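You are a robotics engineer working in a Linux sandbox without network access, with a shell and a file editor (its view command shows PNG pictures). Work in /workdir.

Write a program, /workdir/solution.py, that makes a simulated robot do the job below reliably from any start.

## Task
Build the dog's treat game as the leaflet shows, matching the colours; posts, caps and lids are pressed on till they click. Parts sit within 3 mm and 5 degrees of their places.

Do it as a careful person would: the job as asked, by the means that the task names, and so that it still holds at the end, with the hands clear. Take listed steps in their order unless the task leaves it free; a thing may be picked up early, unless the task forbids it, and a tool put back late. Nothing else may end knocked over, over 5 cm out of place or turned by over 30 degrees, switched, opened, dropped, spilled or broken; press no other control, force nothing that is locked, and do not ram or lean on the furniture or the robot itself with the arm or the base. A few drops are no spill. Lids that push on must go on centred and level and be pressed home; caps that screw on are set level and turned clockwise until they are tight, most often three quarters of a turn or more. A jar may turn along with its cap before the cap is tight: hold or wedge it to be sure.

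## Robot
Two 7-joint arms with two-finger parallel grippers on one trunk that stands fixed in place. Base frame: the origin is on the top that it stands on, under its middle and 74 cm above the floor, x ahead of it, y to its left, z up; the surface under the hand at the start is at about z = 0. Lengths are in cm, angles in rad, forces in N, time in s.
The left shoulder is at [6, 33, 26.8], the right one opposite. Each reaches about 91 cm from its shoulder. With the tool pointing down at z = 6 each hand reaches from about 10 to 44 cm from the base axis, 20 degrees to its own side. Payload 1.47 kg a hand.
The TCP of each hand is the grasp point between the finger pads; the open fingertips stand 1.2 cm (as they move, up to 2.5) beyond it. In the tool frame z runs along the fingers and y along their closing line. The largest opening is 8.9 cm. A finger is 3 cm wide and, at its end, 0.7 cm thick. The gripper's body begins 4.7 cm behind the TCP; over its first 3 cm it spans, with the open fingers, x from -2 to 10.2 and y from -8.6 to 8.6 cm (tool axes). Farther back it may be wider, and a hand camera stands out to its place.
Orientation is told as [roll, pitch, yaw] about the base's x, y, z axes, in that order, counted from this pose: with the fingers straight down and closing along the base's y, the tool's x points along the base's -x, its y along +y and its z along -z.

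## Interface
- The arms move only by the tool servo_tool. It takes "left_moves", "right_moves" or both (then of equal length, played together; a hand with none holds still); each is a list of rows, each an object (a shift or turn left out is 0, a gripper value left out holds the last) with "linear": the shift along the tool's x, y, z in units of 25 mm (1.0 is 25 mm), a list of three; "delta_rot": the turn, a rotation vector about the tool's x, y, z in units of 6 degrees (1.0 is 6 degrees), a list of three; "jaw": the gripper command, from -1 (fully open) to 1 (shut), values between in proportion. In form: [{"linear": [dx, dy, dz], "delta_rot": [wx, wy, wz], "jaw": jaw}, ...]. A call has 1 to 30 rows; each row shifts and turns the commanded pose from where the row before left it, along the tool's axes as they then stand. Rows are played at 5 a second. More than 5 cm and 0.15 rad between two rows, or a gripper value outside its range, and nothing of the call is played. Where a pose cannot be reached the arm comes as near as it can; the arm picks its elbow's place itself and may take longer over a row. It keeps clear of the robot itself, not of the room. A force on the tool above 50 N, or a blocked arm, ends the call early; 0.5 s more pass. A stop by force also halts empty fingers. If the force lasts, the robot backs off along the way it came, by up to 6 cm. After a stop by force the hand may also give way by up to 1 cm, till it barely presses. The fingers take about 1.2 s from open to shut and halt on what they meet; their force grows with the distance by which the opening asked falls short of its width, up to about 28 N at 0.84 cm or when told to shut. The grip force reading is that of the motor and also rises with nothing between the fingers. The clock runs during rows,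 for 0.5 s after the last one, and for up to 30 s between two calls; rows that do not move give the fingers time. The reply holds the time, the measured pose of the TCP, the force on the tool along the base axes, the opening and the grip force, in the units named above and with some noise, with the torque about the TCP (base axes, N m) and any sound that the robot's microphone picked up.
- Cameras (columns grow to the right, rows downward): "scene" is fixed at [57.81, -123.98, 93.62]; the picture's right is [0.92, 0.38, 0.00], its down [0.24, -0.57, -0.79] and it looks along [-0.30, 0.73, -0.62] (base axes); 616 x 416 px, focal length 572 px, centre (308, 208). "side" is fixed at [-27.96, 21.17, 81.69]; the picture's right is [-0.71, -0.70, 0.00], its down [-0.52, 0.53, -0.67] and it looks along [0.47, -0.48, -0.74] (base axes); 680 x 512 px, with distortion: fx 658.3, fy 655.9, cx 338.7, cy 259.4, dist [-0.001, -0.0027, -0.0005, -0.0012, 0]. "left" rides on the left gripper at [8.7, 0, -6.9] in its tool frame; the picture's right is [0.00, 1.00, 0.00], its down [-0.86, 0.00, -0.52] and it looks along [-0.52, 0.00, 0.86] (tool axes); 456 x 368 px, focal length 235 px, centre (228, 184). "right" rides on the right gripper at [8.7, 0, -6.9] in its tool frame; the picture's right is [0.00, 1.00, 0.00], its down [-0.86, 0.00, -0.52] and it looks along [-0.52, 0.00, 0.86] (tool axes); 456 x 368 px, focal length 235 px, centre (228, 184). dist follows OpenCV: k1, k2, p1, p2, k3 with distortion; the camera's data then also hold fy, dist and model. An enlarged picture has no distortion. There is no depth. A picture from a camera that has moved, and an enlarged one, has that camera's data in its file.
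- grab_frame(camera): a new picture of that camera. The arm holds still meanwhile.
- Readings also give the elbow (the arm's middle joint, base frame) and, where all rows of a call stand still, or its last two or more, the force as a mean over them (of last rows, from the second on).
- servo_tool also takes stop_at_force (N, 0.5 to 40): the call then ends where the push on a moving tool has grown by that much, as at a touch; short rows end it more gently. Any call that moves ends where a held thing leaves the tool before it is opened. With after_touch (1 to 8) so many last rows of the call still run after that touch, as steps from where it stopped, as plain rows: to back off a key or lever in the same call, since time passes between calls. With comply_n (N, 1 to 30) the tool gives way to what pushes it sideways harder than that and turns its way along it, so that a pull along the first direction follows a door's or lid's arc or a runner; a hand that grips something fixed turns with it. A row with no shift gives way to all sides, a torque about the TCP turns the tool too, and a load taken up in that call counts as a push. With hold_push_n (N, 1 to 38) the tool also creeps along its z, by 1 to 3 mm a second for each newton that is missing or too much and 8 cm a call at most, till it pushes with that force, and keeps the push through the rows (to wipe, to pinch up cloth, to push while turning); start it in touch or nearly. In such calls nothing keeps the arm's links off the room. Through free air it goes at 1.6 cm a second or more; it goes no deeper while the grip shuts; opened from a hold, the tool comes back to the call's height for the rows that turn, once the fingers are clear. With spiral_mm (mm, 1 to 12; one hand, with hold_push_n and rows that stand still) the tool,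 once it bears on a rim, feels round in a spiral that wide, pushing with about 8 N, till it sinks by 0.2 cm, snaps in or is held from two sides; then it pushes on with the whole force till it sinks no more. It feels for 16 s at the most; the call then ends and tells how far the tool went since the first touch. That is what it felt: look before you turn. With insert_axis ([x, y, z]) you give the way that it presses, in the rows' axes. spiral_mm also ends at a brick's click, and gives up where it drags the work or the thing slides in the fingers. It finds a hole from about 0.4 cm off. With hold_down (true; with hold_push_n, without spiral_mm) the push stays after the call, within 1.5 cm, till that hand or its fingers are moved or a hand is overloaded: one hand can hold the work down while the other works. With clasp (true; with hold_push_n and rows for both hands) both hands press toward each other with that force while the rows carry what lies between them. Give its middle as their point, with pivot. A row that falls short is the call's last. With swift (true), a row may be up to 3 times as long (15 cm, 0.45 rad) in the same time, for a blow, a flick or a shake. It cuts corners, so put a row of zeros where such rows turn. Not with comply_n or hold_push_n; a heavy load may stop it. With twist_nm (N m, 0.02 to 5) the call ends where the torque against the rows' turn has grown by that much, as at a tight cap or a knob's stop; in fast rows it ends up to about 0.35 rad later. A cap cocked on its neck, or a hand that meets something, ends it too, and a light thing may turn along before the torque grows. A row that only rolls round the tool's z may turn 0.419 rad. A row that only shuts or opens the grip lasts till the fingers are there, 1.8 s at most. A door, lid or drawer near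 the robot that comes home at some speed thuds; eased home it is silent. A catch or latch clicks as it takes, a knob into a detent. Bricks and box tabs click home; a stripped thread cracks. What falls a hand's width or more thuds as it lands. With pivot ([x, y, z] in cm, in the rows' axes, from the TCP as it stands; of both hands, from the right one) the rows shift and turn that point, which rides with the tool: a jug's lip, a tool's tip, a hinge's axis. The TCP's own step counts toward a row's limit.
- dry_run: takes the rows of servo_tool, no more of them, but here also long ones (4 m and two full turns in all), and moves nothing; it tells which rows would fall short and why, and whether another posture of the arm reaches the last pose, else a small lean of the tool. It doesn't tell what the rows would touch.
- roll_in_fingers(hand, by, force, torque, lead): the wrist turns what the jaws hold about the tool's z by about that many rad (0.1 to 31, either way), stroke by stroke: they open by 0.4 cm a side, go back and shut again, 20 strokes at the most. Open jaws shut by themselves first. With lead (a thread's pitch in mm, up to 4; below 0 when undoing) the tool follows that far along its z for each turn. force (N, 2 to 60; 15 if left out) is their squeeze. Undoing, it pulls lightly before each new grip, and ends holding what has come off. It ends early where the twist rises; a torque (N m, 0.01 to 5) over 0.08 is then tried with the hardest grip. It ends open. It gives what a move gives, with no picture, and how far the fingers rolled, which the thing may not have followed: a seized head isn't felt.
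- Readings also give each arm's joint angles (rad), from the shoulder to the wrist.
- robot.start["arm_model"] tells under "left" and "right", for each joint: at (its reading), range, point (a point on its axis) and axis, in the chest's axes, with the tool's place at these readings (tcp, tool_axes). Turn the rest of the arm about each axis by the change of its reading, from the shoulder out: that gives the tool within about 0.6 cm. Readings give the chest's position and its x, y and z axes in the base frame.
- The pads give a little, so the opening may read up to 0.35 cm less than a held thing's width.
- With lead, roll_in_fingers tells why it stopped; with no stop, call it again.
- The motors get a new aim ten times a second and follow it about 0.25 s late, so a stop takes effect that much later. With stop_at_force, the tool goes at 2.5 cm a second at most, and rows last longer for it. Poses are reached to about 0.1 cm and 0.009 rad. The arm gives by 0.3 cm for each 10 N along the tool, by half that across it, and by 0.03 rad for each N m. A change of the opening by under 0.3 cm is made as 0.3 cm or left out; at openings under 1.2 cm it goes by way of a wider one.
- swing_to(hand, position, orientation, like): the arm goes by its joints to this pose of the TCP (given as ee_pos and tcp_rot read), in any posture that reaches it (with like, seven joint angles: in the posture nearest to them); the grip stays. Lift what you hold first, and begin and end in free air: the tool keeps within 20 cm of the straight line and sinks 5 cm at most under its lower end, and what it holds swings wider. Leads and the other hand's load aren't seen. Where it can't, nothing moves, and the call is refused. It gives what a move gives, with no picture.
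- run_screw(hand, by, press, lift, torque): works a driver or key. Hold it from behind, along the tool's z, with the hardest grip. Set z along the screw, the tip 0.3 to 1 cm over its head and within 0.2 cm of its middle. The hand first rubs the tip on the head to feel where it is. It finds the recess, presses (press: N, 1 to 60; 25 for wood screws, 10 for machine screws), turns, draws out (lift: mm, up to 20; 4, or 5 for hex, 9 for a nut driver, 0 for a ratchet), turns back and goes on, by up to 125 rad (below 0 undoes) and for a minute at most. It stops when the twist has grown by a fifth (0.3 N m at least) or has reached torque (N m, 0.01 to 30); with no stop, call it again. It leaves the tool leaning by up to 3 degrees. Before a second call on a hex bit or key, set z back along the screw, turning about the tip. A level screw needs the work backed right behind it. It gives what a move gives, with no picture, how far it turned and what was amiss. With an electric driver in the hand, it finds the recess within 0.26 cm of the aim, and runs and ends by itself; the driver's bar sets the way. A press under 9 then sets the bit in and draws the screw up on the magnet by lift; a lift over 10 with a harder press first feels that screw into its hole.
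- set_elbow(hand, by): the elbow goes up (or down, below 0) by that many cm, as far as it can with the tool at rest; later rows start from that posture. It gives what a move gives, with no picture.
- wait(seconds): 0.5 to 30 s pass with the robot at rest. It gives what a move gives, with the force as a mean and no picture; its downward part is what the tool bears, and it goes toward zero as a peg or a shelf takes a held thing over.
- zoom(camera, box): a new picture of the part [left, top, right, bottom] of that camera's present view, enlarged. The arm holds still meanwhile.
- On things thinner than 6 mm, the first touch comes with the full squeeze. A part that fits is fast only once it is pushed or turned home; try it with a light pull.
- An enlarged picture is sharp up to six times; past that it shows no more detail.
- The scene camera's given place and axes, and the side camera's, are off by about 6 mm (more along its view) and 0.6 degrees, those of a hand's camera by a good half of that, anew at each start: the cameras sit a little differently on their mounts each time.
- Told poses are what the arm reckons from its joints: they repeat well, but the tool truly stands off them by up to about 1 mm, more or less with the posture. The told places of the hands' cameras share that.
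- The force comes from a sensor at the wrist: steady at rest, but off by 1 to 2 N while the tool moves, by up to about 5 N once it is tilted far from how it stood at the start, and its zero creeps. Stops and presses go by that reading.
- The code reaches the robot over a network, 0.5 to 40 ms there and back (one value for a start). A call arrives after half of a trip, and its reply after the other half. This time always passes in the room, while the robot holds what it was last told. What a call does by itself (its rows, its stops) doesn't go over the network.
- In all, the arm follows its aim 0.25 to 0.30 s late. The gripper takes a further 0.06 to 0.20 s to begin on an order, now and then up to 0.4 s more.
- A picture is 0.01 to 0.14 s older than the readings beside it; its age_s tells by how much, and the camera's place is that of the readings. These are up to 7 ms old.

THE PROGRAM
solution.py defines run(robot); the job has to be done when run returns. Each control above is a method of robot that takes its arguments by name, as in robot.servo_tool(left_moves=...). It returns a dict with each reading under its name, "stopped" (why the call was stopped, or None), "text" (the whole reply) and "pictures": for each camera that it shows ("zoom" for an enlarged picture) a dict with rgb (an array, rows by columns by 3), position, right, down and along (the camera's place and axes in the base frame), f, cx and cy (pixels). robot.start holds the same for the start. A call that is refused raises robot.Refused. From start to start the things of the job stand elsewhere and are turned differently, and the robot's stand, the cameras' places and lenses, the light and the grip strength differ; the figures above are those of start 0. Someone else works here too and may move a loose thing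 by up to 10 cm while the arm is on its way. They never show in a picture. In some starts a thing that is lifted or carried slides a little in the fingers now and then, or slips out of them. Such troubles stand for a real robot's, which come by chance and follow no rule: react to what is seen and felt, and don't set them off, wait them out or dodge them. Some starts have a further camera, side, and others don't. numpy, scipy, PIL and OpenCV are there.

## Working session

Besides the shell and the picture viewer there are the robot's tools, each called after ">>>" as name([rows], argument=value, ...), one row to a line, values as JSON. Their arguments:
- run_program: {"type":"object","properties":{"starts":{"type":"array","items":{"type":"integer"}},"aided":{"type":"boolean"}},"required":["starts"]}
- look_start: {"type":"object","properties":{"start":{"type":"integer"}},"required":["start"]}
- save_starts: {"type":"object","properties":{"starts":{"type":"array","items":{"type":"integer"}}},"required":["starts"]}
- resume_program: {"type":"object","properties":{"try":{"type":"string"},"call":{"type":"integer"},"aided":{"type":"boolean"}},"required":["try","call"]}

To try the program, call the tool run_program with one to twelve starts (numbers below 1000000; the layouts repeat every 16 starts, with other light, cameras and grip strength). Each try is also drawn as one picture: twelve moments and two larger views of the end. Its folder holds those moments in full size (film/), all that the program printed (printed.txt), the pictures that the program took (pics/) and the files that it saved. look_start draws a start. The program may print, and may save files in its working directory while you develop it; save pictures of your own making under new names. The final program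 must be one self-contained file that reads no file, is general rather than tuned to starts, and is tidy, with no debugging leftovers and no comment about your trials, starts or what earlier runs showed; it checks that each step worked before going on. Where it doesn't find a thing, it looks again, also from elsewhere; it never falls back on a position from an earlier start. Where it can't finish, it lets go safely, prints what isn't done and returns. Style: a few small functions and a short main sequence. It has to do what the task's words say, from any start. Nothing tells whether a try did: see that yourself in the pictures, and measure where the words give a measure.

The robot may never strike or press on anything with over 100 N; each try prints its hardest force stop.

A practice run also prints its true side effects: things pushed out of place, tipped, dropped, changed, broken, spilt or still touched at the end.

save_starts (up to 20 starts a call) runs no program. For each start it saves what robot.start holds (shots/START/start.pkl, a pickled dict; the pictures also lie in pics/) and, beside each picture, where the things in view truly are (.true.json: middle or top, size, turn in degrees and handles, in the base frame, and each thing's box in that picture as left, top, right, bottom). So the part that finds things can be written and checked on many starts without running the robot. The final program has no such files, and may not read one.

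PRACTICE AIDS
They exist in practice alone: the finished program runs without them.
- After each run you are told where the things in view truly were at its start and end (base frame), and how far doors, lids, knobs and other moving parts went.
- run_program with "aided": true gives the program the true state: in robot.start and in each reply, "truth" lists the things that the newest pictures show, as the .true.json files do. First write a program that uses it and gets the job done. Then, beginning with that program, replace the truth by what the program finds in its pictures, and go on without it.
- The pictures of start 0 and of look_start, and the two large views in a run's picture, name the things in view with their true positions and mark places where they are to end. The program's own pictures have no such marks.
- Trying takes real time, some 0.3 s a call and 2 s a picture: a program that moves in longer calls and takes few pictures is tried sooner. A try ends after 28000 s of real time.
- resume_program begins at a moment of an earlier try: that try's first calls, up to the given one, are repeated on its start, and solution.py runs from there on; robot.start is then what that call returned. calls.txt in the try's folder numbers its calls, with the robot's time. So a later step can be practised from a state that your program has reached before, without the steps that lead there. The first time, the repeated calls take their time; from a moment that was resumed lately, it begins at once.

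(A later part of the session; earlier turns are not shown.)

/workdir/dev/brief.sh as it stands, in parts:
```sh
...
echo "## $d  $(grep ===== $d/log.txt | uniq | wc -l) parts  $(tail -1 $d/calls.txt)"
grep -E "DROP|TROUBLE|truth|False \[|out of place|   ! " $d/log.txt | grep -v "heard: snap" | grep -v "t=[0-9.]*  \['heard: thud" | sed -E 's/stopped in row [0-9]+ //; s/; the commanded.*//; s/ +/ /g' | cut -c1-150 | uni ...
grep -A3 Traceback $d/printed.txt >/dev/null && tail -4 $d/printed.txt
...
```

>>> run_program(starts=[67,71,73,74,77,68,69,72], aided=true)

```text
start 67: the program ran to its end; ended at 2215 s after 1483 calls; force stops 0; side effects: none; picture: runs/024_start67/film.png
truly, at the start (base frame, cm): treat game board middle [45.2, -0.8, 1.4], turned -178.0 degrees; green cup middle [22.8, -10.5, 2.3], turned 19.0 degrees; green cup middle [20.9, -0.6, 2.3], turned 19.0 degrees; green cup middle [5.1, 9.0, 2.3], turned -20.0 degrees; treat tube middle [22.2, 13.1, 5.0], turned 158.0 degrees; treat tube middle [12.1, 20.8, 5.0], turned 178.0 degrees; red post middle [69.6, 23.4, 6.0], turned -176.0 degrees; red post cap middle [71.7, 12.4, 1.0], turned -146.0 degrees; yellow post middle [79.2, 10.2, 6.0], turned 150.0 degrees; yellow post cap middle [79.0, 3.6, 1.0], turned 159.0 degrees; blue post middle [61.4, 17.6, 6.0], turned 154.0 degrees; blue post cap middle [65.3, 5.8, 1.0], turned 179.0 degrees; orange lid middle [69.0, -0.8, 0.8], turned -6.0 degrees; orange lid middle [79.7, -6.1, 0.8], turned -12.0 degrees; leaflet middle [55.3, -25.9, 13.3], turned -167.0 degrees
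truly, at the end (base frame, cm): treat game board middle [45.6, -0.6, 1.4], turned -179.0 degrees; green cup middle [55.2, 4.0, 4.2], turned -133.0 degrees; green cup middle [28.1, -6.0, 1.8], turned -27.0 degrees; green cup middle [45.4, 3.7, 4.2], turned -105.0 degrees; treat tube middle [50.6, -4.5, 9.1], turned -179.0 degrees; treat tube middle [41.0, -4.7, 9.1], turned -179.0 degrees; red post middle [55.3, -4.3, 6.9], turned -179.0 degrees; red post cap middle [55.3, -4.3, 12.7], turned -179.0 degrees; yellow post middle [45.7, -4.6, 6.9], turned -179.0 degrees; yellow post cap middle [45.7, -4.6, 12.7], turned -179.0 degrees; blue post middle [36.1, -4.8, 6.9], turned -179.0 degrees; blue post cap middle [36.1, -4.8, 12.7], turned -179.0 degrees; orange lid middle [50.6, -4.5, 13.8], turned 11.0 degrees; orange lid middle [41.0, -4.7, 13.8], turned 81.0 degrees
yellow post: test drop
tube: test drop
tube: it is not where it was
red cap: the left hand fell short of its aim
orange lid: test drop
green cup: test drop
green cup: no hand can move it
green cup: stopped in row 1 (right hand): the arm was blocked; the commanded pose is now the measured one
green cup: stopped in row 4 (right hand): the arm was blocked (forearm on something outside); the commanded pose is now the measured one
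green cup: it did not stand up
green cup: the left hand fell short of its aim
green cup: test drop
green cup: test drop
green cup: stopped in row 8 (left hand): the force on the tool changed by as much as was asked; the commanded pose now lies on the row's line, as far along as the tool got
green cup: stopped in row 8 (right hand): the force on the tool changed by as much as was asked; the commanded pose now lies on the row's line, as far along as the tool got
green cup: stopped in row 6 (right hand): the force on the tool changed by as much as was asked; the commanded pose now lies on the row's line, as far along as the tool got
green cup: stopped in row 8 (left hand): the force on the tool changed by as much as was asked; the commanded pose now lies on the row's line, as far along as the tool got
green cup: stopped in row 7 (left hand): the force on the tool changed by as much as was asked; the commanded pose now lies on the row's line, as far along as the tool got
green cup: stopped in row 7 (right hand): the force on the tool changed by as much as was asked; the commanded pose now lies on the row's line, as far along as the tool got
green cup: stopped in row 6 (right hand): the force on the tool changed by as much as was asked; the commanded pose now lies on the row's line, as far along as the tool got
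Not done: green cup

start 71: the program ran to its end; ended at 1939 s after 1245 calls; force stops 0; side effects: none; picture: runs/024_start71/film.png
truly, at the start (base frame, cm): treat game board middle [24.6, -23.3, 1.4], turned -103.0 degrees; green cup middle [33.8, -45.8, 2.3], turned 106.0 degrees; green cup middle [22.3, -47.2, 2.3], turned 97.0 degrees; green cup middle [39.9, -58.5, 2.3], turned 108.0 degrees; treat tube middle [14.1, -49.5, 5.0], turned -105.0 degrees; treat tube middle [21.9, -62.7, 5.0], turned -78.0 degrees; red post middle [12.3, 11.4, 6.0], turned -73.0 degrees; red post cap middle [23.7, 15.0, 1.0], turned -122.0 degrees; yellow post middle [11.7, 2.5, 6.0], turned -120.0 degrees; yellow post cap middle [41.4, -5.9, 1.0], turned -70.0 degrees; blue post middle [21.4, -2.9, 6.0], turned -90.0 degrees; blue post cap middle [29.1, -0.6, 1.0], turned -88.0 degrees; orange lid middle [43.2, 2.1, 0.8], turned 85.0 degrees; orange lid middle [33.4, 10.6, 0.8], turned 118.0 degrees; leaflet middle [59.7, -24.2, 13.3], turned -93.0 degrees
truly, at the end (base frame, cm): treat game board middle [24.8, -23.3, 1.4], turned -103.0 degrees; green cup middle [22.8, -12.9, 4.2], turned -95.0 degrees; green cup middle [20.6, -22.2, 4.2], turned -137.0 degrees; green cup middle [18.5, -31.8, 4.2], turned 23.0 degrees; treat tube middle [29.8, -19.7, 9.1], turned 77.0 degrees; treat tube middle [27.7, -29.0, 9.1], turned 77.0 degrees; red post middle [30.9, -14.9, 6.9], turned -103.0 degrees; red post cap middle [30.9, -14.9, 12.7], turned -103.0 degrees; yellow post middle [28.7, -24.2, 6.9], turned -103.0 degrees; yellow post cap middle [28.7, -24.2, 12.7], turned -13.0 degrees; blue post middle [26.6, -33.6, 6.9], turned -103.0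 degrees; blue post cap middle [26.6, -33.6, 12.7], turned -104.0 degrees; orange lid middle [27.6, -29.0, 13.8], turned -178.0 degrees; orange lid middle [29.8, -19.7, 13.8], turned 0.0 degrees
red post: it slipped out of the fingers
red post: it is not where it was
red post: stopped in row 7 (right hand): the force on the tool changed by as much as was asked; the commanded pose now lies on the row's line, as far along as the tool got
red post: stopped in row 8 (right hand): the force on the tool changed by as much as was asked; the commanded pose now lies on the row's line, as far along as the tool got
red post: stopped in row 5 (right hand): the force on the tool changed by as much as was asked; the commanded pose now lies on the row's line, as far along as the tool got
red post: it slipped out of the fingers
yellow post: test drop
blue post: test drop
red cap: test drop
orange lid: test drop
orange lid: test drop
orange lid: it did not click
The game is built.

start 73: the program ran to its end; ended at 1605 s after 1035 calls; force stops 0; side effects: yellow post was dropped, not set down; red post was dropped, not set down; blue post was dropped, not set down; picture: runs/024_start73/film.png
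truly, at the start (base frame, cm): treat game board middle [30.5, -23.7, 1.4], turned -65.0 degrees; green cup middle [35.3, -45.9, 2.3], turned 59.0 degrees; green cup middle [42.6, -54.3, 2.3], turned 79.0 degrees; green cup middle [40.4, -64.8, 2.3], turned 73.0 degrees; treat tube middle [20.0, -48.1, 5.0], turned -56.0 degrees; treat tube middle [21.4, -62.2, 5.0], turned -77.0 degrees; red post middle [9.9, 0.2, 6.0], turned -96.0 degrees; red post cap middle [19.6, 15.5, 1.0], turned -74.0 degrees; yellow post middle [11.4, 5.4, 6.0], turned -101.0 degrees; yellow post cap middle [22.1, 9.0, 1.0], turned -86.0 degrees; blue post middle [11.4, -11.7, 6.0], turned -68.0 degrees; blue post cap middle [15.6, -2.6, 1.0], turned -88.0 degrees; orange lid middle [37.4, -0.5, 0.8], turned 92.0 degrees; orange lid middle [46.2, 1.2, 0.8], turned 76.0 degrees; leaflet middle [62.1, -24.0, 13.3], turned -90.0 degrees
truly, at the end (base frame, cm): treat game board middle [30.5, -23.8, 1.4], turned -65.0 degrees; green cup middle [26.5, -25.7, 4.2], turned -19.0 degrees; green cup middle [30.6, -34.4, 4.2], turned 5.0 degrees; green cup middle [22.5, -16.8, 4.2], turned -78.0 degrees; treat tube middle [36.1, -26.4, 9.1], turned -66.0 degrees; treat tube middle [32.2, -17.9, 9.1], turned 115.0 degrees; red post middle [30.1, -13.4, 6.9], turned 115.0 degrees; red post cap middle [30.1, -13.4, 12.7], turned -66.0 degrees; yellow post middle [34.1, -22.1, 6.9], turned -66.0 degrees; yellow post cap middle [34.1, -22.1, 12.7], turned 114.0 degrees; blue post middle [38.1, -30.9, 6.9], turned -65.0 degrees; blue post cap middle [38.1, -30.9, 12.7], turned 114.0 degrees; orange lid middle [36.1, -26.4, 13.8], turned -2.0 degrees; orange lid middle [32.2, -17.9, 13.8], turned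 154.0 degrees
red post: test drop
red post: it is not where it was
red post: it is not where it was
yellow post: test drop
yellow post: it slipped out of the fingers
blue post: it is not where it was
blue post: test drop
blue post: it slipped out of the fingers
orange lid: it slipped out of the fingers
The game is built.

start 74: the program ran to its end; ended at 1580 s after 990 calls; force stops 0; side effects: none; picture: runs/024_start74/film.png
truly, at the start (base frame, cm): treat game board middle [23.7, -23.0, 1.4], turned -81.0 degrees; green cup middle [29.2, -43.3, 2.3], turned 101.0 degrees; green cup middle [35.5, -56.5, 2.3], turned 71.0 degrees; green cup middle [30.6, -66.9, 2.3], turned 81.0 degrees; treat tube middle [18.5, -46.7, 5.0], turned -70.0 degrees; treat tube middle [21.7, -64.3, 5.0], turned -118.0 degrees; red post middle [17.4, 15.8, 6.0], turned -114.0 degrees; red post cap middle [15.8, 6.2, 1.0], turned -51.0 degrees; yellow post middle [8.7, 2.8, 6.0], turned -57.0 degrees; yellow post cap middle [24.3, 4.5, 1.0], turned -85.0 degrees; blue post middle [12.5, -3.2, 6.0], turned -115.0 degrees; blue post cap middle [20.0, -1.6, 1.0], turned -84.0 degrees; orange lid middle [43.5, -0.8, 0.8], turned 98.0 degrees; orange lid middle [26.5, 14.3, 0.8], turned 107.0 degrees; leaflet middle [62.0, -23.5, 13.3], turned -98.0 degrees
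truly, at the end (base frame, cm): treat game board middle [23.7, -23.0, 1.4], turned -81.0 degrees; green cup middle [19.5, -25.8, 4.0], turned 159.0 degrees; green cup middle [17.9, -14.0, 4.2], turned -99.0 degrees; green cup middle [30.6, -66.9, 2.3], turned 81.0 degrees; treat tube middle [28.4, -27.2, 9.1], turned 99.0 degrees; treat tube middle [26.9, -17.7, 9.1], turned 99.0 degrees; red post middle [26.1, -12.9, 6.9], turned -81.0 degrees; red post cap middle [26.1, -12.9, 12.7], turned -81.0 degrees; yellow post middle [27.6, -22.4, 6.9], turned 99.0 degrees; yellow post cap middle [27.6, -22.4, 12.7], turned -81.0 degrees; blue post middle [29.1, -31.8, 6.9], turned 99.0 degrees; blue post cap middle [29.1, -31.8, 12.7], turned 99.0 degrees; orange lid middle [28.4, -27.2, 13.8], turned 20.0 degrees; orange lid middle [26.9, -17.7, 13.8], turned 146.0 degrees
yellow post: it does not sit in its place
blue post: test drop
blue post: the left hand fell short of its aim
tube: test drop
orange lid: test drop
green cup: test drop
green cup: no hand can move it
green cup: the left hand fell short of its aim
green cup: the left hand fell short of its aim
green cup: the left hand fell short of its aim
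green cup: the left hand fell short of its aim
green cup: the left hand fell short of its aim
green cup: the left hand fell short of its aim
Not done: green cup, green cup

start 77: the program ran to its end; ended at 1064 s after 817 calls; force stops 0; side effects: none; picture: runs/024_start77/film.png
truly, at the start (base frame, cm): treat game board middle [25.8, -22.1, 1.4], turned -92.0 degrees; green cup middle [36.1, -43.4, 2.3], turned 86.0 degrees; green cup middle [31.0, -56.7, 2.3], turned 86.0 degrees; green cup middle [30.9, -68.8, 2.3], turned 93.0 degrees; treat tube middle [19.6, -45.2, 5.0], turned -87.0 degrees; treat tube middle [22.0, -57.2, 5.0], turned -82.0 degrees; red post middle [8.4, 6.3, 6.0], turned -56.0 degrees; red post cap middle [17.0, 7.8, 1.0], turned -98.0 degrees; yellow post middle [9.1, -7.3, 6.0], turned -124.0 degrees; yellow post cap middle [20.1, -3.2, 1.0], turned -94.0 degrees; blue post middle [8.5, -15.0, 6.0], turned -67.0 degrees; blue post cap middle [29.9, 1.0, 1.0], turned -88.0 degrees; orange lid middle [41.3, 2.3, 0.8], turned 72.0 degrees; orange lid middle [40.3, 10.6, 0.8], turned 64.0 degrees; leaflet middle [55.0, -24.7, 13.3], turned -81.0 degrees
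truly, at the end (base frame, cm): treat game board middle [25.9, -22.0, 1.4], turned -91.0 degrees; green cup middle [36.1, -43.4, 2.3], turned 86.0 degrees; green cup middle [31.0, -56.7, 2.3], turned 86.0 degrees; green cup middle [30.9, -68.8, 2.3], turned 93.0 degrees; treat tube middle [29.8, -27.0, 9.1], turned 89.0 degrees; treat tube middle [30.0, -17.2, 9.1], turned 89.0 degrees; red post middle [30.1, -12.5, 6.9], turned -91.0 degrees; red post cap middle [30.1, -12.5, 12.8], turned -92.0 degrees; yellow post middle [29.9, -22.1, 6.9], turned 89.0 degrees; yellow post cap middle [23.8, -18.5, 3.7], turned -55.0 degrees; blue post middle [29.6, -31.7, 6.9], turned -92.0 degrees; blue post cap middle [29.9, 1.0, 1.0], turned -88.0 degrees; orange lid middle [41.3, 2.3, 0.8], turned 72.0 degrees; orange lid middle [40.3, 10.6, 0.8], turned 64.0 degrees
yellow cap: test drop
yellow cap: no hand can move it
yellow cap: no hand can move it
yellow cap: no hand can move it
yellow cap: no hand can move it
yellow cap: it was not made out
yellow cap: it was not made out
yellow cap: it was not made out
Not done: yellow cap, blue cap, orange lid, orange lid, green cup, green cup, green cup

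start 68: the program ran to its end; ended at 2797 s after 1726 calls; force stops 0; side effects: treat tube1 was dropped, not set down; red post was dropped, not set down; yellow post was dropped, not set down; picture: runs/024_start68/film.png
truly, at the start (base frame, cm): treat game board middle [25.8, -26.7, 1.4], turned -81.0 degrees; green cup middle [37.3, -48.9, 2.3], turned 88.0 degrees; green cup middle [29.9, -55.5, 2.3], turned 114.0 degrees; green cup middle [24.7, -64.4, 2.3], turned 61.0 degrees; treat tube middle [17.4, -49.6, 5.0], turned -98.0 degrees; treat tube middle [14.2, -62.4, 5.0], turned -99.0 degrees; red post middle [12.4, 8.0, 6.0], turned -100.0 degrees; red post cap middle [17.8, 0.6, 1.0], turned -62.0 degrees; yellow post middle [10.2, -5.2, 6.0], turned -94.0 degrees; yellow post cap middle [16.3, -6.3, 1.0], turned -71.0 degrees; blue post middle [10.3, -10.4, 6.0], turned -86.0 degrees; blue post cap middle [34.3, -6.1, 1.0], turned -54.0 degrees; orange lid middle [27.3, 5.4, 0.8], turned 71.0 degrees; orange lid middle [39.3, 1.0, 0.8], turned 81.0 degrees; leaflet middle [57.6, -24.0, 13.3], turned -82.0 degrees
truly, at the end (base frame, cm): treat game board middle [25.7, -26.0, 1.4], turned -81.0 degrees; green cup middle [37.6, -49.0, 2.3], turned 91.0 degrees; green cup middle [29.9, -55.6, 2.3], turned 114.0 degrees; green cup middle [24.7, -64.4, 2.3], turned 61.0 degrees; treat tube middle [30.4, -30.0, 9.1], turned -81.0 degrees; treat tube middle [28.9, -20.6, 9.1], turned -81.0 degrees; red post middle [28.1, -15.9, 6.9], turned -81.0 degrees; red post cap middle [28.1, -15.9, 12.7], turned -81.0 degrees; yellow post middle [29.6, -25.3, 6.9], turned -81.0 degrees; yellow post cap middle [29.6, -25.3, 12.7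], turned -81.0 degrees; blue post middle [31.2, -34.8, 6.9], turned 99.0 degrees; blue post cap middle [31.2, -34.8, 12.7], turned -171.0 degrees; orange lid middle [28.9, -20.6, 13.8], turned 120.0 degrees; orange lid middle [36.5, 5.2, 2.5], turned -114.0 degrees
red post: test drop
yellow post: test drop
tube: test drop
tube: stopped in row 8 (right hand): the force on the tool changed by as much as was asked; the commanded pose now lies on the row's line, as far along as the tool got
tube: stopped in row 8 (right hand): the force on the tool changed by as much as was asked; the commanded pose now lies on the row's line, as far along as the tool got
tube: stopped in row 8 (right hand): the force on the tool changed by as much as was asked; the commanded pose now lies on the row's line, as far along as the tool got
tube: stopped in row 9 (right hand): the force on the tool changed by as much as was asked; the commanded pose now lies on the row's line, as far along as the tool got
tube: stopped in row 6 (right hand): the force on the tool changed by as much as was asked; the commanded pose now lies on the row's line, as far along as the tool got
tube: stopped in row 5 (right hand): the force on the tool changed by as much as was asked; the commanded pose now lies on the row's line, as far along as the tool got
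tube: test drop
tube: it slipped out of the fingers
tube: the fingers closed to 5.2 cm
yellow cap: it is not where it was
orange lid: test drop
orange lid: it slipped out of the fingers
orange lid: it slipped out of the fingers
orange lid: it slipped out of the fingers
orange lid: it slipped out of the fingers
orange lid: it did not stand up
orange lid: it did not stand up
orange lid: it did not stand up
Not done: orange lid, green cup, green cup, green cup

start 69: the program ran to its end; ended at 1969 s after 1245 calls; force stops 0; side effects: yellow post was dropped, not set down; blue post was dropped, not set down; treat tube1 was dropped, not set down; picture: runs/024_start69/film.png
truly, at the start (base frame, cm): treat game board middle [30.7, -23.3, 1.4], turned -89.0 degrees; green cup middle [39.6, -44.7, 2.3], turned 98.0 degrees; green cup middle [34.6, -53.0, 2.3], turned 56.0 degrees; green cup middle [40.6, -65.6, 2.3], turned 67.0 degrees; treat tube middle [17.8, -47.4, 5.0], turned -114.0 degrees; treat tube middle [19.7, -61.0, 5.0], turned -101.0 degrees; red post middle [12.6, 11.3, 6.0], turned -113.0 degrees; red post cap middle [20.8, 10.8, 1.0], turned -98.0 degrees; yellow post middle [12.6, -8.6, 6.0], turned -94.0 degrees; yellow post cap middle [27.0, 5.3, 1.0], turned -87.0 degrees; blue post middle [20.7, 0.9, 6.0], turned -84.0 degrees; blue post cap middle [26.1, -4.2, 1.0], turned -101.0 degrees; orange lid middle [33.3, -3.5, 0.8], turned 112.0 degrees; orange lid middle [29.7, 13.5, 0.8], turned 120.0 degrees; leaflet middle [59.9, -30.1, 13.3], turned -81.0 degrees
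truly, at the end (base frame, cm): treat game board middle [30.5, -23.3, 1.4], turned -89.0 degrees; green cup middle [26.0, -23.3, 4.2], turned -115.0 degrees; green cup middle [26.2, -33.1, 4.2], turned -39.0 degrees; green cup middle [26.0, -13.7, 4.2], turned -121.0 degrees; treat tube middle [34.5, -28.1, 9.1], turned 91.0 degrees; treat tube middle [34.4, -18.5, 9.1], turned -89.0 degrees; red post middle [34.3, -13.6, 6.9], turned -89.0 degrees; red post cap middle [34.3, -13.6, 12.8], turned -89.0 degrees; yellow post middle [34.5, -23.2, 6.9], turned -89.0 degrees; yellow post cap middle [34.5, -23.2, 12.8], turned -89.0 degrees; blue post middle [34.6, -32.8, 6.9], turned -89.0 degrees; blue post cap middle [34.6, -32.8, 12.7], turned 91.0 degrees; orange lid middle [34.5, -28.1, 13.8], turned 154.0 degrees; orange lid middle [34.4, -18.5, 13.8], turned 158.0 degrees
yellow post: test drop
yellow post: it slipped out of the fingers
yellow post: the left hand fell short of its aim
blue post: test drop
blue post: stopped in row 6 (right hand): the force on the tool changed by as much as was asked; the commanded pose now lies on the row's line, as far along as the tool got
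blue post: stopped in row 7 (right hand): the force on the tool changed by as much as was asked; the commanded pose now lies on the row's line, as far along as the tool got
blue post: stopped in row 2 (right hand): the force on the tool changed by as much as was asked; the commanded pose now lies on the row's line, as far along as the tool got
blue post: it slipped out of the fingers
blue post: it is not where it was
tube: test drop
orange lid: test drop
orange lid: test drop
orange lid: stopped in row 2 (right hand): the force on the tool changed by as much as was asked; the commanded pose now lies on the row's line, as far along as the tool got
The game is built.

start 72: the program ran to its end; ended at 1613 s after 1032 calls; force stops 0; side effects: none; picture: runs/024_start72/film.png
truly, at the start (base frame, cm): treat game board middle [33.7, -28.7, 1.4], turned -82.0 degrees; green cup middle [36.4, -49.2, 2.3], turned 66.0 degrees; green cup middle [27.5, -59.3, 2.3], turned 87.0 degrees; green cup middle [40.4, -69.9, 2.3], turned 67.0 degrees; treat tube middle [16.1, -47.7, 5.0], turned -77.0 degrees; treat tube middle [17.1, -66.2, 5.0], turned -73.0 degrees; red post middle [18.1, 9.3, 6.0], turned -126.0 degrees; red post cap middle [26.8, 10.2, 1.0], turned -113.0 degrees; yellow post middle [19.6, -1.5, 6.0], turned -72.0 degrees; yellow post cap middle [31.8, 1.9, 1.0], turned -71.0 degrees; blue post middle [19.6, -8.9, 6.0], turned -110.0 degrees; blue post cap middle [31.1, -8.4, 1.0], turned -93.0 degrees; orange lid middle [39.3, -5.9, 0.8], turned 95.0 degrees; orange lid middle [42.4, 8.1, 0.8], turned 99.0 degrees; leaflet middle [60.8, -19.7, 13.3], turned -78.0 degrees
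truly, at the end (base frame, cm): treat game board middle [33.7, -28.7, 1.4], turned -82.0 degrees; green cup middle [30.6, -38.8, 4.2], turned -4.0 degrees; green cup middle [29.3, -29.2, 4.2], turned -71.0 degrees; green cup middle [28.0, -19.7, 4.2], turned -83.0 degrees; treat tube middle [38.3, -32.7, 9.1], turned -82.0 degrees; treat tube middle [37.0, -23.5, 9.1], turned 98.0 degrees; red post middle [36.3, -18.6, 6.9], turned 98.0 degrees; red post cap middle [36.3, -18.6, 12.7], turned -82.0 degrees; yellow post middle [37.6, -28.1, 6.9], turned -82.0 degrees; yellow post cap middle [37.6, -28.1, 12.7], turned 8.0 degrees; blue post middle [39.0, -37.6, 6.9], turned 98.0 degrees; blue post cap middle [39.0, -37.6, 12.7], turned 99.0 degrees; orange lid middle [38.3, -32.7, 13.8], turned -48.0 degrees; orange lid middle [37.0, -23.5, 13.8], turned 135.0 degrees
yellow post: test drop
tube: test drop
tube: it slipped out of the fingers
yellow cap: test drop
orange lid: test drop
green cup: test drop
green cup: it was not made out
green cup: it slipped out of the fingers
green cup: test drop
The game is built.
```

```bash
cd /workdir; grep -B9 -A3 "orange lid it slipped" runs/024_start73/log.txt | grep -v search | cut -c1-170; echo; for s in 73 68 69 71 72; do echo "## $s"; grep -B4 "slipped" runs/024_start$s/log.txt | grep -E "plan|carry|  ! |slipped" | cut -c1-190; done
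```

```text
plan orange lid right 1.40 True [45.37  0.8   2.7   0.04 -0.   -0.  ] [30.82  0.21 15.55 -1.35  0.   -0.  ]
find orange lid 0.99 [37.44 -0.36  0.96]
orient orange lid [ 0.    0.   -0.06 -0.06]
fit#87 t=1339.2 orange lid 1.00 [37.44 -0.36  0.95] -13.65
plan orange lid right -8.61 True [45.32  0.8   2.71  0.   -0.   -0.  ] [30.82  0.21 15.55 -1.35  0.   -0.  ]
last look 1.00 0.03
carry 20.58
   ! t=1354.4 stopped in row 10 (right hand): the held thing left the tool; the commanded pose is now the measured one ['heard: thud']
TROUBLE 9 t=1354.4 orange lid it slipped out of the fingers
fit#88 t=1363.4 board 0.93 [ 30.45 -23.74   1.45] -65.40

## 73
plan yellow post left -9.00 True [35.56 -0.55 11.47 -1.36 -0.    0.  ] [61.75 -1.1  12.42 -0.04  0.   -0.  ]
carry 28.59
   ! t=598.1 stopped in row 13 (left hand): the held thing left the tool; the commanded pose is now the measured one ['heard: thud']
TROUBLE 5 t=598.1 yellow post it slipped out of the fingers
plan blue post right 2.81 False [48.72 -1.1   3.1  -1.81  0.5  -0.13] [49.   -1.08 11.43  1.3   1.   -0.28]
carry 28.85
   ! t=909.2 stopped in row 5 (right hand): the held thing left the tool; the commanded pose is now the measured one []
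TROUBLE 8 t=909.2 blue post it slipped out of the fingers
plan orange lid right -8.61 True [45.32  0.8   2.71  0.   -0.   -0.  ] [30.82  0.21 15.55 -1.35  0.   -0.  ]
carry 20.58
   ! t=1354.4 stopped in row 10 (right hand): the held thing left the tool; the commanded pose is now the measured one ['heard: thud']
TROUBLE 9 t=1354.4 orange lid it slipped out of the fingers
## 68
plan tube right -9.05 True [49.22 -0.64  8.96  1.54 -0.   -0.  ] [24.58  0.12 12.96 -1.53  0.   -0.  ]
carry 26.23
   ! t=1211.6 stopped in row 4 (right hand): the held thing left the tool; the commanded pose is now the measured one []
TROUBLE 11 t=1211.6 tube it slipped out of the fingers
plan orange lid right 46.04 False [37.41  0.47  3.06  1.09 -0.46  0.24] [42.    1.02  3.03 -1.3  -1.01 -0.28]
carry 21.23
   ! t=1785.8 stopped in row 3 (right hand): the held thing left the tool; the commanded pose is now the measured one []
TROUBLE 15 t=1785.8 orange lid it slipped out of the fingers
plan orange lid right 1.85 False [43.29  0.92  3.56 -1.2   0.48  0.19] [42.    1.02  2.59 -1.3  -1.01 -0.28]
carry 21.19
   ! t=1883.7 stopped in row 4 (right hand): the held thing left the tool; the commanded pose is now the measured one []
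TROUBLE 16 t=1883.7 orange lid it slipped out of the fingers
plan orange lid right 20.75 False [46.42  0.82  3.04  0.95 -0.42  0.3 ] [49.    0.88  3.03 -1.3  -1.01 -0.28]
carry 21.24
   ! t=1947.9 stopped in row 3 (right hand): the held thing left the tool; the commanded pose is now the measured one []
TROUBLE 17 t=1947.9 orange lid it slipped out of the fingers
plan orange lid right 21.06 False [51.06  0.75  3.08  1.31 -0.5   0.13] [49.    0.88  3.03 -1.3  -1.01 -0.28]
carry 21.27
   ! t=2012.0 stopped in row 30 (right hand): the held thing left the tool; the commanded pose is now the measured one ['heard: thud']
TROUBLE 18 t=2012.0 orange lid it slipped out of the fingers
## 69
plan yellow post left 12.83 False [26.96 -1.33  2.95 -0.13 -0.    0.  ] [49.   -0.6   2.73 -0.   -0.   -0.  ]
carry 27.81
   ! t=233.7 stopped in row 3 (left hand): the held thing left the tool; the commanded pose is now the measured one []
TROUBLE 2 t=233.7 yellow post it slipped out of the fingers
plan blue post right 39.18 False [41.68  0.37  3.1   1.45 -0.52  0.06] [49.   -1.08  6.43  1.3   1.01 -0.28]
carry 33
   ! t=667.0 stopped in row 1 (right hand): the held thing left the tool; the commanded pose is now the measured one []
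TROUBLE 8 t=667.0 blue post it slipped out of the fingers
## 71
plan red post right -9.59 True [44.82  1.43 11.4  -1.13 -0.    0.  ] [30.66  0.63 12.35 -0.87 -0.   -0.  ]
carry 28.54
   ! t=114.2 stopped in row 11 (right hand): the held thing left the tool; the commanded pose is now the measured one ['heard: thud']
TROUBLE 1 t=114.2 red post it slipped out of the fingers
plan red post right 43.55 False [41.12  0.09  3.12 -1.66  0.52 -0.04] [49.   -0.94 11.43  1.3   1.01 -0.28]
carry 33
   ! t=423.1 stopped in row 4 (right hand): the held thing left the tool; the commanded pose is now the measured one []
TROUBLE 6 t=423.1 red post it slipped out of the fingers
## 72
plan tube right 20.37 False [15.91 -0.62  3.3   0.06 -0.02  0.3 ] [49.   -1.22  3.3  -0.   -0.    0.3 ]
carry 24.54
   ! t=489.2 stopped in row 5 (right hand): the held thing left the tool; the commanded pose is now the measured one []
TROUBLE 3 t=489.2 tube it slipped out of the fingers
plan green cup right -8.41 True [49.1  -0.66  5.74 -1.   -0.01  0.01] [25.59  0.54  7.65  2.09 -0.01  0.  ]
carry 23.38
   ! t=1347.3 stopped in row 5 (right hand): the held thing left the tool; the commanded pose is now the measured one ['heard: thud']
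TROUBLE 8 t=1347.3 green cup it slipped out of the fingers
```

```bash
cd /workdir && show(){ grep -B$3 -A$4 "^t=$2 " runs/024_start$1/moves.txt | sed -E 's/ q=.*el=\[[^]]*\]//' | cut -c1-130; echo; }; show 73 909.2 4 2; show 68 1211.6 4 2; show 68 1785.8 4 2; show 68 1883.7 3 1; show 69 233.7 3 1; show 69 667.0 3 1; show 71 423.1 3 1; show 72 489.2 3 1
```

```text
t=903.6 right p=[28.15, -76.44, 3.11] F=[0.5, -0.2, 0.6] gap=5.04  []
t=905.0 right p=[28.13, -76.42, 3.13] F=[0.5, -0.3, 0.7] gap=3.01  []
t=906.7 right p=[28.07, -76.5, 6.12] F=[0.6, 0.0, -0.2] gap=3.01  []
t=907.8 right p=[28.09, -76.45, 6.17] F=[0.3, -0.1, -0.2] gap=3.01  []
t=909.2 right p=[28.1, -76.39, 19.87] F=[0.5, -0.2, 0.5] gap=0.0 stopped in row 5 (right hand): the held thing left the tool; the 
t=911.2 right p=[28.12, -76.41, 19.87] F=[0.4, -0.1, 0.5] gap=0.0  []
t=913.2 right p=[26.14, -76.78, 30.97] F=[0.5, 0.0, 0.4] gap=0.0  []

t=1204.2 right p=[45.6, -62.32, 12.94] F=[1.0, -0.6, -0.1] gap=6.37  []
t=1206.5 right p=[45.58, -62.27, 8.97] F=[0.9, -0.5, -0.3] gap=6.37  []
t=1208.4 right p=[45.59, -62.25, 8.98] F=[1.2, -0.3, -0.1] gap=4.42  []
t=1210.1 right p=[45.57, -62.25, 11.97] F=[0.7, -0.3, -1.2] gap=4.42  []
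t=1211.6 right p=[45.51, -62.27, 22.71] F=[1.2, -0.3, -0.2] gap=0.0 stopped in row 4 (right hand): the held thing left the tool; t
t=1213.6 right p=[45.51, -62.27, 22.7] F=[0.6, -0.3, -0.6] gap=0.0  []
t=1215.4 right p=[45.51, -62.25, 31.04] F=[1.0, -0.4, -0.5] gap=0.0  []

t=1774.5 right p=[39.25, -16.02, 6.08] F=[0.6, -0.7, -0.5] gap=4.99  []
t=1781.2 right p=[28.0, 2.79, 18.13] F=[-0.3, 0.8, -1.3] gap=4.99  []
t=1782.1 right p=[27.93, 2.78, 12.02] F=[-0.2, 0.6, -1.4] gap=4.99  []
t=1783.3 right p=[27.95, 2.76, 12.02] F=[-0.1, 0.6, -1.6] gap=4.99  []
t=1785.8 right p=[28.0, 2.79, 6.66] F=[0.0, 0.3, -1.6] gap=3.23 stopped in row 3 (right hand): the held thing left the tool; the c
t=1787.8 right p=[27.99, 2.82, 6.69] F=[-0.3, 0.5, -1.7] gap=0.0  []
t=1791.4 right p=[24.63, 3.79, 31.02] F=[-0.2, 0.6, -1.4] gap=0.0  []

t=1878.8 right p=[32.03, 1.61, 3.49] F=[1.6, -0.3, 0.6] gap=7.01  []
t=1880.7 right p=[32.04, 1.61, 3.5] F=[1.9, -0.2, 0.9] gap=4.96  []
t=1882.5 right p=[32.05, 1.55, 6.54] F=[1.8, -0.3, 0.4] gap=4.96  []
t=1883.7 right p=[32.09, 1.55, 16.72] F=[1.6, -0.5, 0.2] gap=1.89 stopped in row 4 (right hand): the held thing left the tool; the
t=1885.8 right p=[32.08, 1.59, 16.71] F=[1.5, -0.3, 0.5] gap=0.0  []

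t=224.2 left p=[12.48, 6.76, 5.95] F=[0.0, 0.7, -0.9] gap=2.99  []
t=230.4 left p=[46.48, 5.4, 11.67] F=[0.3, 0.2, -0.3] gap=2.99  []
t=231.2 left p=[46.46, 5.4, 11.69] F=[0.2, 0.4, -0.6] gap=2.99  []
t=233.7 left p=[46.44, 5.3, 6.45] F=[0.0, 0.2, 0.0] gap=0.0 stopped in row 3 (left hand): the held thing left the tool; the comman
t=235.8 left p=[46.43, 5.29, 6.46] F=[-0.2, 0.3, 0.0] gap=0.0  []

t=663.2 right p=[44.84, -17.99, 2.99] F=[0.3, 0.8, 0.9] gap=4.99  []
t=664.6 right p=[44.86, -17.99, 3.01] F=[0.6, 0.9, 0.2] gap=2.99  []
t=666.4 right p=[44.82, -18.01, 6.03] F=[0.4, 0.6, 0.2] gap=2.99  []
t=667.0 right p=[44.78, -18.0, 7.36] F=[0.6, 0.6, -0.1] gap=0.0 stopped in row 1 (right hand): the held thing left the tool; the c
t=669.0 right p=[44.82, -17.97, 7.37] F=[0.4, 0.6, 0.1] gap=0.0  []

t=418.7 right p=[46.89, -29.26, 3.03] F=[0.2, 0.3, -0.2] gap=5.04  []
t=420.0 right p=[46.87, -29.27, 3.03] F=[0.5, 0.7, 0.2] gap=3.0  []
t=421.8 right p=[46.87, -29.28, 6.07] F=[0.4, 0.5, -0.6] gap=3.0  []
t=423.1 right p=[46.86, -29.33, 17.79] F=[0.4, 0.5, -0.3] gap=0.0 stopped in row 4 (right hand): the held thing left the tool; the
t=425.1 right p=[46.88, -29.33, 17.8] F=[0.6, 0.3, -0.1] gap=0.0  []

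t=484.1 right p=[18.93, -42.23, 3.28] F=[-0.4, 0.5, 0.4] gap=6.39  []
t=486.0 right p=[18.97, -42.28, 3.27] F=[-0.8, 0.5, 0.7] gap=4.31  []
t=487.8 right p=[18.93, -42.29, 6.26] F=[-0.6, 0.4, -0.3] gap=4.31  []
t=489.2 right p=[18.9, -42.27, 19.94] F=[-0.8, 0.7, 0.0] gap=1.8 stopped in row 5 (right hand): the held thing left the tool; the 
t=491.2 right p=[18.9, -42.28, 19.94] F=[-0.6, 0.6, 0.2] gap=0.0  []
```

```bash
cd /workdir && f(){ awk "/$2/{c++} c>=$3" runs/024_start$1/log.txt | grep -E "DROP|TROUBLE|truth|^plan|no reach|BLOCK|set down|last look" | sed -E 's/stopped in row/row/; s/; the commanded.*//; s/ +/ /g' | cut -c1-140 | head -$4; echo; }; f 77 "DROP yellow cap" 1 14; f 74 "DROP green cup" 1 22; f 68 "DROP orange lid" 1 48
```

```text
DROP yellow cap 10 [ 29.68 -19.58 21.94]
TROUBLE 1 t=414.8 yellow cap test drop
 truth treat tube [ 0.17 -4.21 2.92] 2 78
TROUBLE 2 t=438.2 yellow cap no hand can move it
 truth yellow post cap [0.08 0.27 0.42] 180 111
TROUBLE 3 t=463.2 yellow cap no hand can move it
 truth yellow post cap [-0.01 0.06 -0.09] 180 178
no reach left 55.46 [54.59 -1.25 5.78 -1.29 0.5 0.14] [36. -1.3 2.64 1.3 1.01 -0.28] True
no reach left 63.46 [54.59 -1.25 5.78 -1.29 0.5 0.14] [36. -1.3 2.64 1.3 1.01 -0.28] True
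no reach left 71.46 [54.59 -1.25 5.78 -1.29 0.5 0.14] [36. -1.3 2.64 1.3 1.01 -0.28] True
no reach left 79.46 [54.59 -1.25 5.78 -1.29 0.5 0.14] [36. -1.3 2.64 1.3 1.01 -0.28] True
no reach left 86.42 [54.53 -1.24 5.69 -1.29 0.29 0.08] [36. -0.74 2.99 1.3 -0.29 0.08] True
no reach left 92.91 [54.59 -1.25 5.78 -1.29 0.5 0.14] [36. -1.3 2.64 1.3 1.01 -0.28] True
no reach left 99.87 [54.53 -1.24 5.69 -1.29 0.29 0.08] [36. -0.74 2.99 1.3 -0.29 0.08] True

DROP green cup 29 [ 18.97 -23.17 19.91]
TROUBLE 6 t=1252.7 green cup test drop
 truth green cup [-0.07 -0.04 -0.06] 103 103
no reach left 125.01 [60.14 -1.34 5.08 -0.49 0.14 0.26] [49. -0.74 3.32 0. -0. 0.3 ] True
plan green cup left 128.05 False [60.14 -1.34 5.08 2.65 0.14 0.26] [49. -0.74 3.32 -0. -0. -0.3 ]
no reach left 145.44 [60.08 -1.34 4.97 2.65 0.14 0.26] [49. -0.74 3.32 -0. -0. -0.3 ] False
no reach left 146.49 [60.08 -1.34 4.97 2.65 0.14 0.26] [36. -1.02 3.32 1.3 0.29 -0.08] False
no reach left 146.72 [60.08 -1.34 4.97 2.65 0.14 0.26] [36. -1.02 3.32 -1.3 -0.29 -0.08] False
no reach left 147.26 [60.08 -1.34 4.97 2.65 0.14 0.26] [49. -0.74 3.32 -1.3 -0.29 -0.08] False
no reach left 150.71 [60.08 -1.34 4.97 2.65 0.14 0.26] [49. -0.6 3.32 -0. -0. -0.3 ] False
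no reach left 151.95 [60.08 -1.34 4.97 2.65 0.14 0.26] [36. -0.88 3.32 1.3 0.29 -0.08] False
no reach left 154.56 [60.08 -1.34 4.97 2.65 0.14 0.26] [36. -0.88 3.32 -1.3 -0.29 -0.08] False
no reach left 157.87 [60.08 -1.34 4.97 2.65 0.14 0.26] [49. -0.74 3.32 -1.3 -0.29 -0.08] False
TROUBLE 7 t=1304.3 green cup no hand can move it
 truth green cup [0.03 0.15 0.28] 103 88
plan green cup left 125.97 False [60.17 -1.34 5.28 -0.48 0.14 0.27] [49. -0.74 3.57 0. -0. 0.3 ]
TROUBLE 8 t=1355.7 green cup the left hand fell short of its aim
 truth green cup [0.01 0.18 0.3 ] 103 88
plan green cup left 131.32 False [60.13 -1.34 5.3 -0.48 0.14 0.27] [49. -0.74 3.57 0. -0. 0.3 ]
TROUBLE 9 t=1394.0 green cup the left hand fell short of its aim
 truth green cup [-0.03 0.04 -0.27] 103 72
plan green cup left 157.11 False [60.21 -1.34 4.04 2.67 0.07 0.13] [49. -0.74 4.04 -0. -0. -0.15]

DROP orange lid 13 [ 36.99 -20.73 23.38]
TROUBLE 14 t=1709.0 orange lid test drop
 truth orange lid [0.06 0.06 0.03] 180 178
plan orange lid right 47.37 False [37.16 0.46 2.51 -1.51 -0. 0. ] [42. 1.02 2.51 -1.3 -0. 0. ]
plan orange lid right 32.60 False [37.28 0.47 3.17 1.35 -0.51 0.11] [42. 1.02 3.03 -1.3 -1.01 -0.28]
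plan orange lid right 46.04 False [37.41 0.47 3.06 1.09 -0.46 0.24] [42. 1.02 3.03 -1.3 -1.01 -0.28]
last look 0.86 0.10
TROUBLE 15 t=1785.8 orange lid it slipped out of the fingers
 truth orange lid [ 4.23 -1.77 -10.45] 90 177
plan orange lid right 30.69 False [44.19 0.87 2.96 0.75 -0.35 0.38] [42. 1.02 3.03 -1.3 -1.01 -0.28]
plan orange lid right 20.69 False [44.35 0.87 3.05 0.52 -0.26 0.45] [42. 1.02 3.03 -1.3 -1.01 -0.28]
last look 0.73 0.10
set down [-0. -0.09 0.24] [ 1.19 0.49 0.29 2.28 -1.29 1.27 2.77]
plan orange lid right 11.84 False [43.23 0.93 3.42 -1.21 0.49 0.18] [42. 1.02 2.59 -1.3 -1.01 -0.28]
plan orange lid right 1.85 False [43.29 0.92 3.56 -1.2 0.48 0.19] [42. 1.02 2.59 -1.3 -1.01 -0.28]
last look 0.92 0.07
TROUBLE 16 t=1883.7 orange lid it slipped out of the fingers
 truth orange lid [ 7.45 -1.7 -4.77] 90 178
plan orange lid right 30.81 False [46.41 0.82 2.96 0.72 -0.34 0.39] [49. 0.88 3.03 -1.3 -1.01 -0.28]
plan orange lid right 20.75 False [46.42 0.82 3.04 0.95 -0.42 0.3 ] [49. 0.88 3.03 -1.3 -1.01 -0.28]
last look 0.72 0.11
TROUBLE 17 t=1947.9 orange lid it slipped out of the fingers
 truth orange lid [ 4.16 -2.5 -10.37] 90 178
plan orange lid right 31.07 False [51.05 0.75 2.96 1.34 -0.51 0.12] [49. 0.88 3.03 -1.3 -1.01 -0.28]
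plan orange lid right 21.06 False [51.06 0.75 3.08 1.31 -0.5 0.13] [49. 0.88 3.03 -1.3 -1.01 -0.28]
last look 0.94 0.06
TROUBLE 18 t=2012.0 orange lid it slipped out of the fingers
 truth orange lid [-2.27 -0.79 -1.65] 122 177
plan orange lid right 31.46 False [43.38 0.67 2.96 1.6 -0.52 -0.01] [49. 0.88 3.03 -1.3 -1.01 -0.28]
plan orange lid right 21.29 False [43.48 0.67 3.07 1.28 -0.5 0.15] [49. 0.88 3.03 -1.3 -1.01 -0.28]
last look 0.69 0.08
set down [ 0.02 -0.01 0.18] [ 1.25 0.6 0.02 2.06 -1.22 1.17 2.62]
plan orange lid right 23.53 False [49.92 0.82 3.56 -1.24 0. -0. ] [49. 0.88 3.56 -1.3 -0. 0. ]
plan orange lid right 13.52 False [49.78 0.81 3.77 -1.23 -0. -0. ] [49. 0.88 3.56 -1.3 -0. 0. ]
last look 1.00 0.06
set down [0.07 0. 0.25] [ 0.99 0.38 -0.12 2.16 0.08 0.61 1.24]
plan orange lid right 23.52 False [49.01 0.88 3.56 -1.3 -0. 0. ] [49. 0.88 3.56 -1.3 -0. 0. ]
plan orange lid right 13.51 False [49.16 0.88 3.72 -1.3 -0. -0. ] [49. 0.88 3.56 -1.3 -0. 0. ]
last look 1.00 0.06
set down [0.03 0.01 0.03] [ 0.99 0.38 -0.11 2.17 0.08 0.6 1.24]
plan orange lid right 23.52 False [49.01 0.88 3.56 -1.3 -0. 0. ] [49. 0.88 3.56 -1.3 -0. 0. ]
plan orange lid right 13.52 False [49.08 0.88 3.71 -1.31 0. -0. ] [49. 0.88 3.56 -1.3 0. 0. ]
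last look 1.00 0.04
set down [ 0.07 -0.03 0.48] [ 0.94 0.37 -0.06 2.15 0.04 0.62 1.26]
plan orange lid right 23.53 False [49. 0.88 3.56 -1.3 0. 0. ] [49. 0.88 3.56 -1.3 0. 0. ]
plan orange lid right 30.84 False [49.36 0.86 3.19 0.96 -0.43 0.3 ] [49. 0.88 3.03 -1.3 -1.01 -0.28]
plan orange lid right 20.86 False [49.42 0.86 3.07 0.9 -0.41 0.32] [49. 0.88 3.03 -1.3 -1.01 -0.28]
last look 0.89 0.10
```

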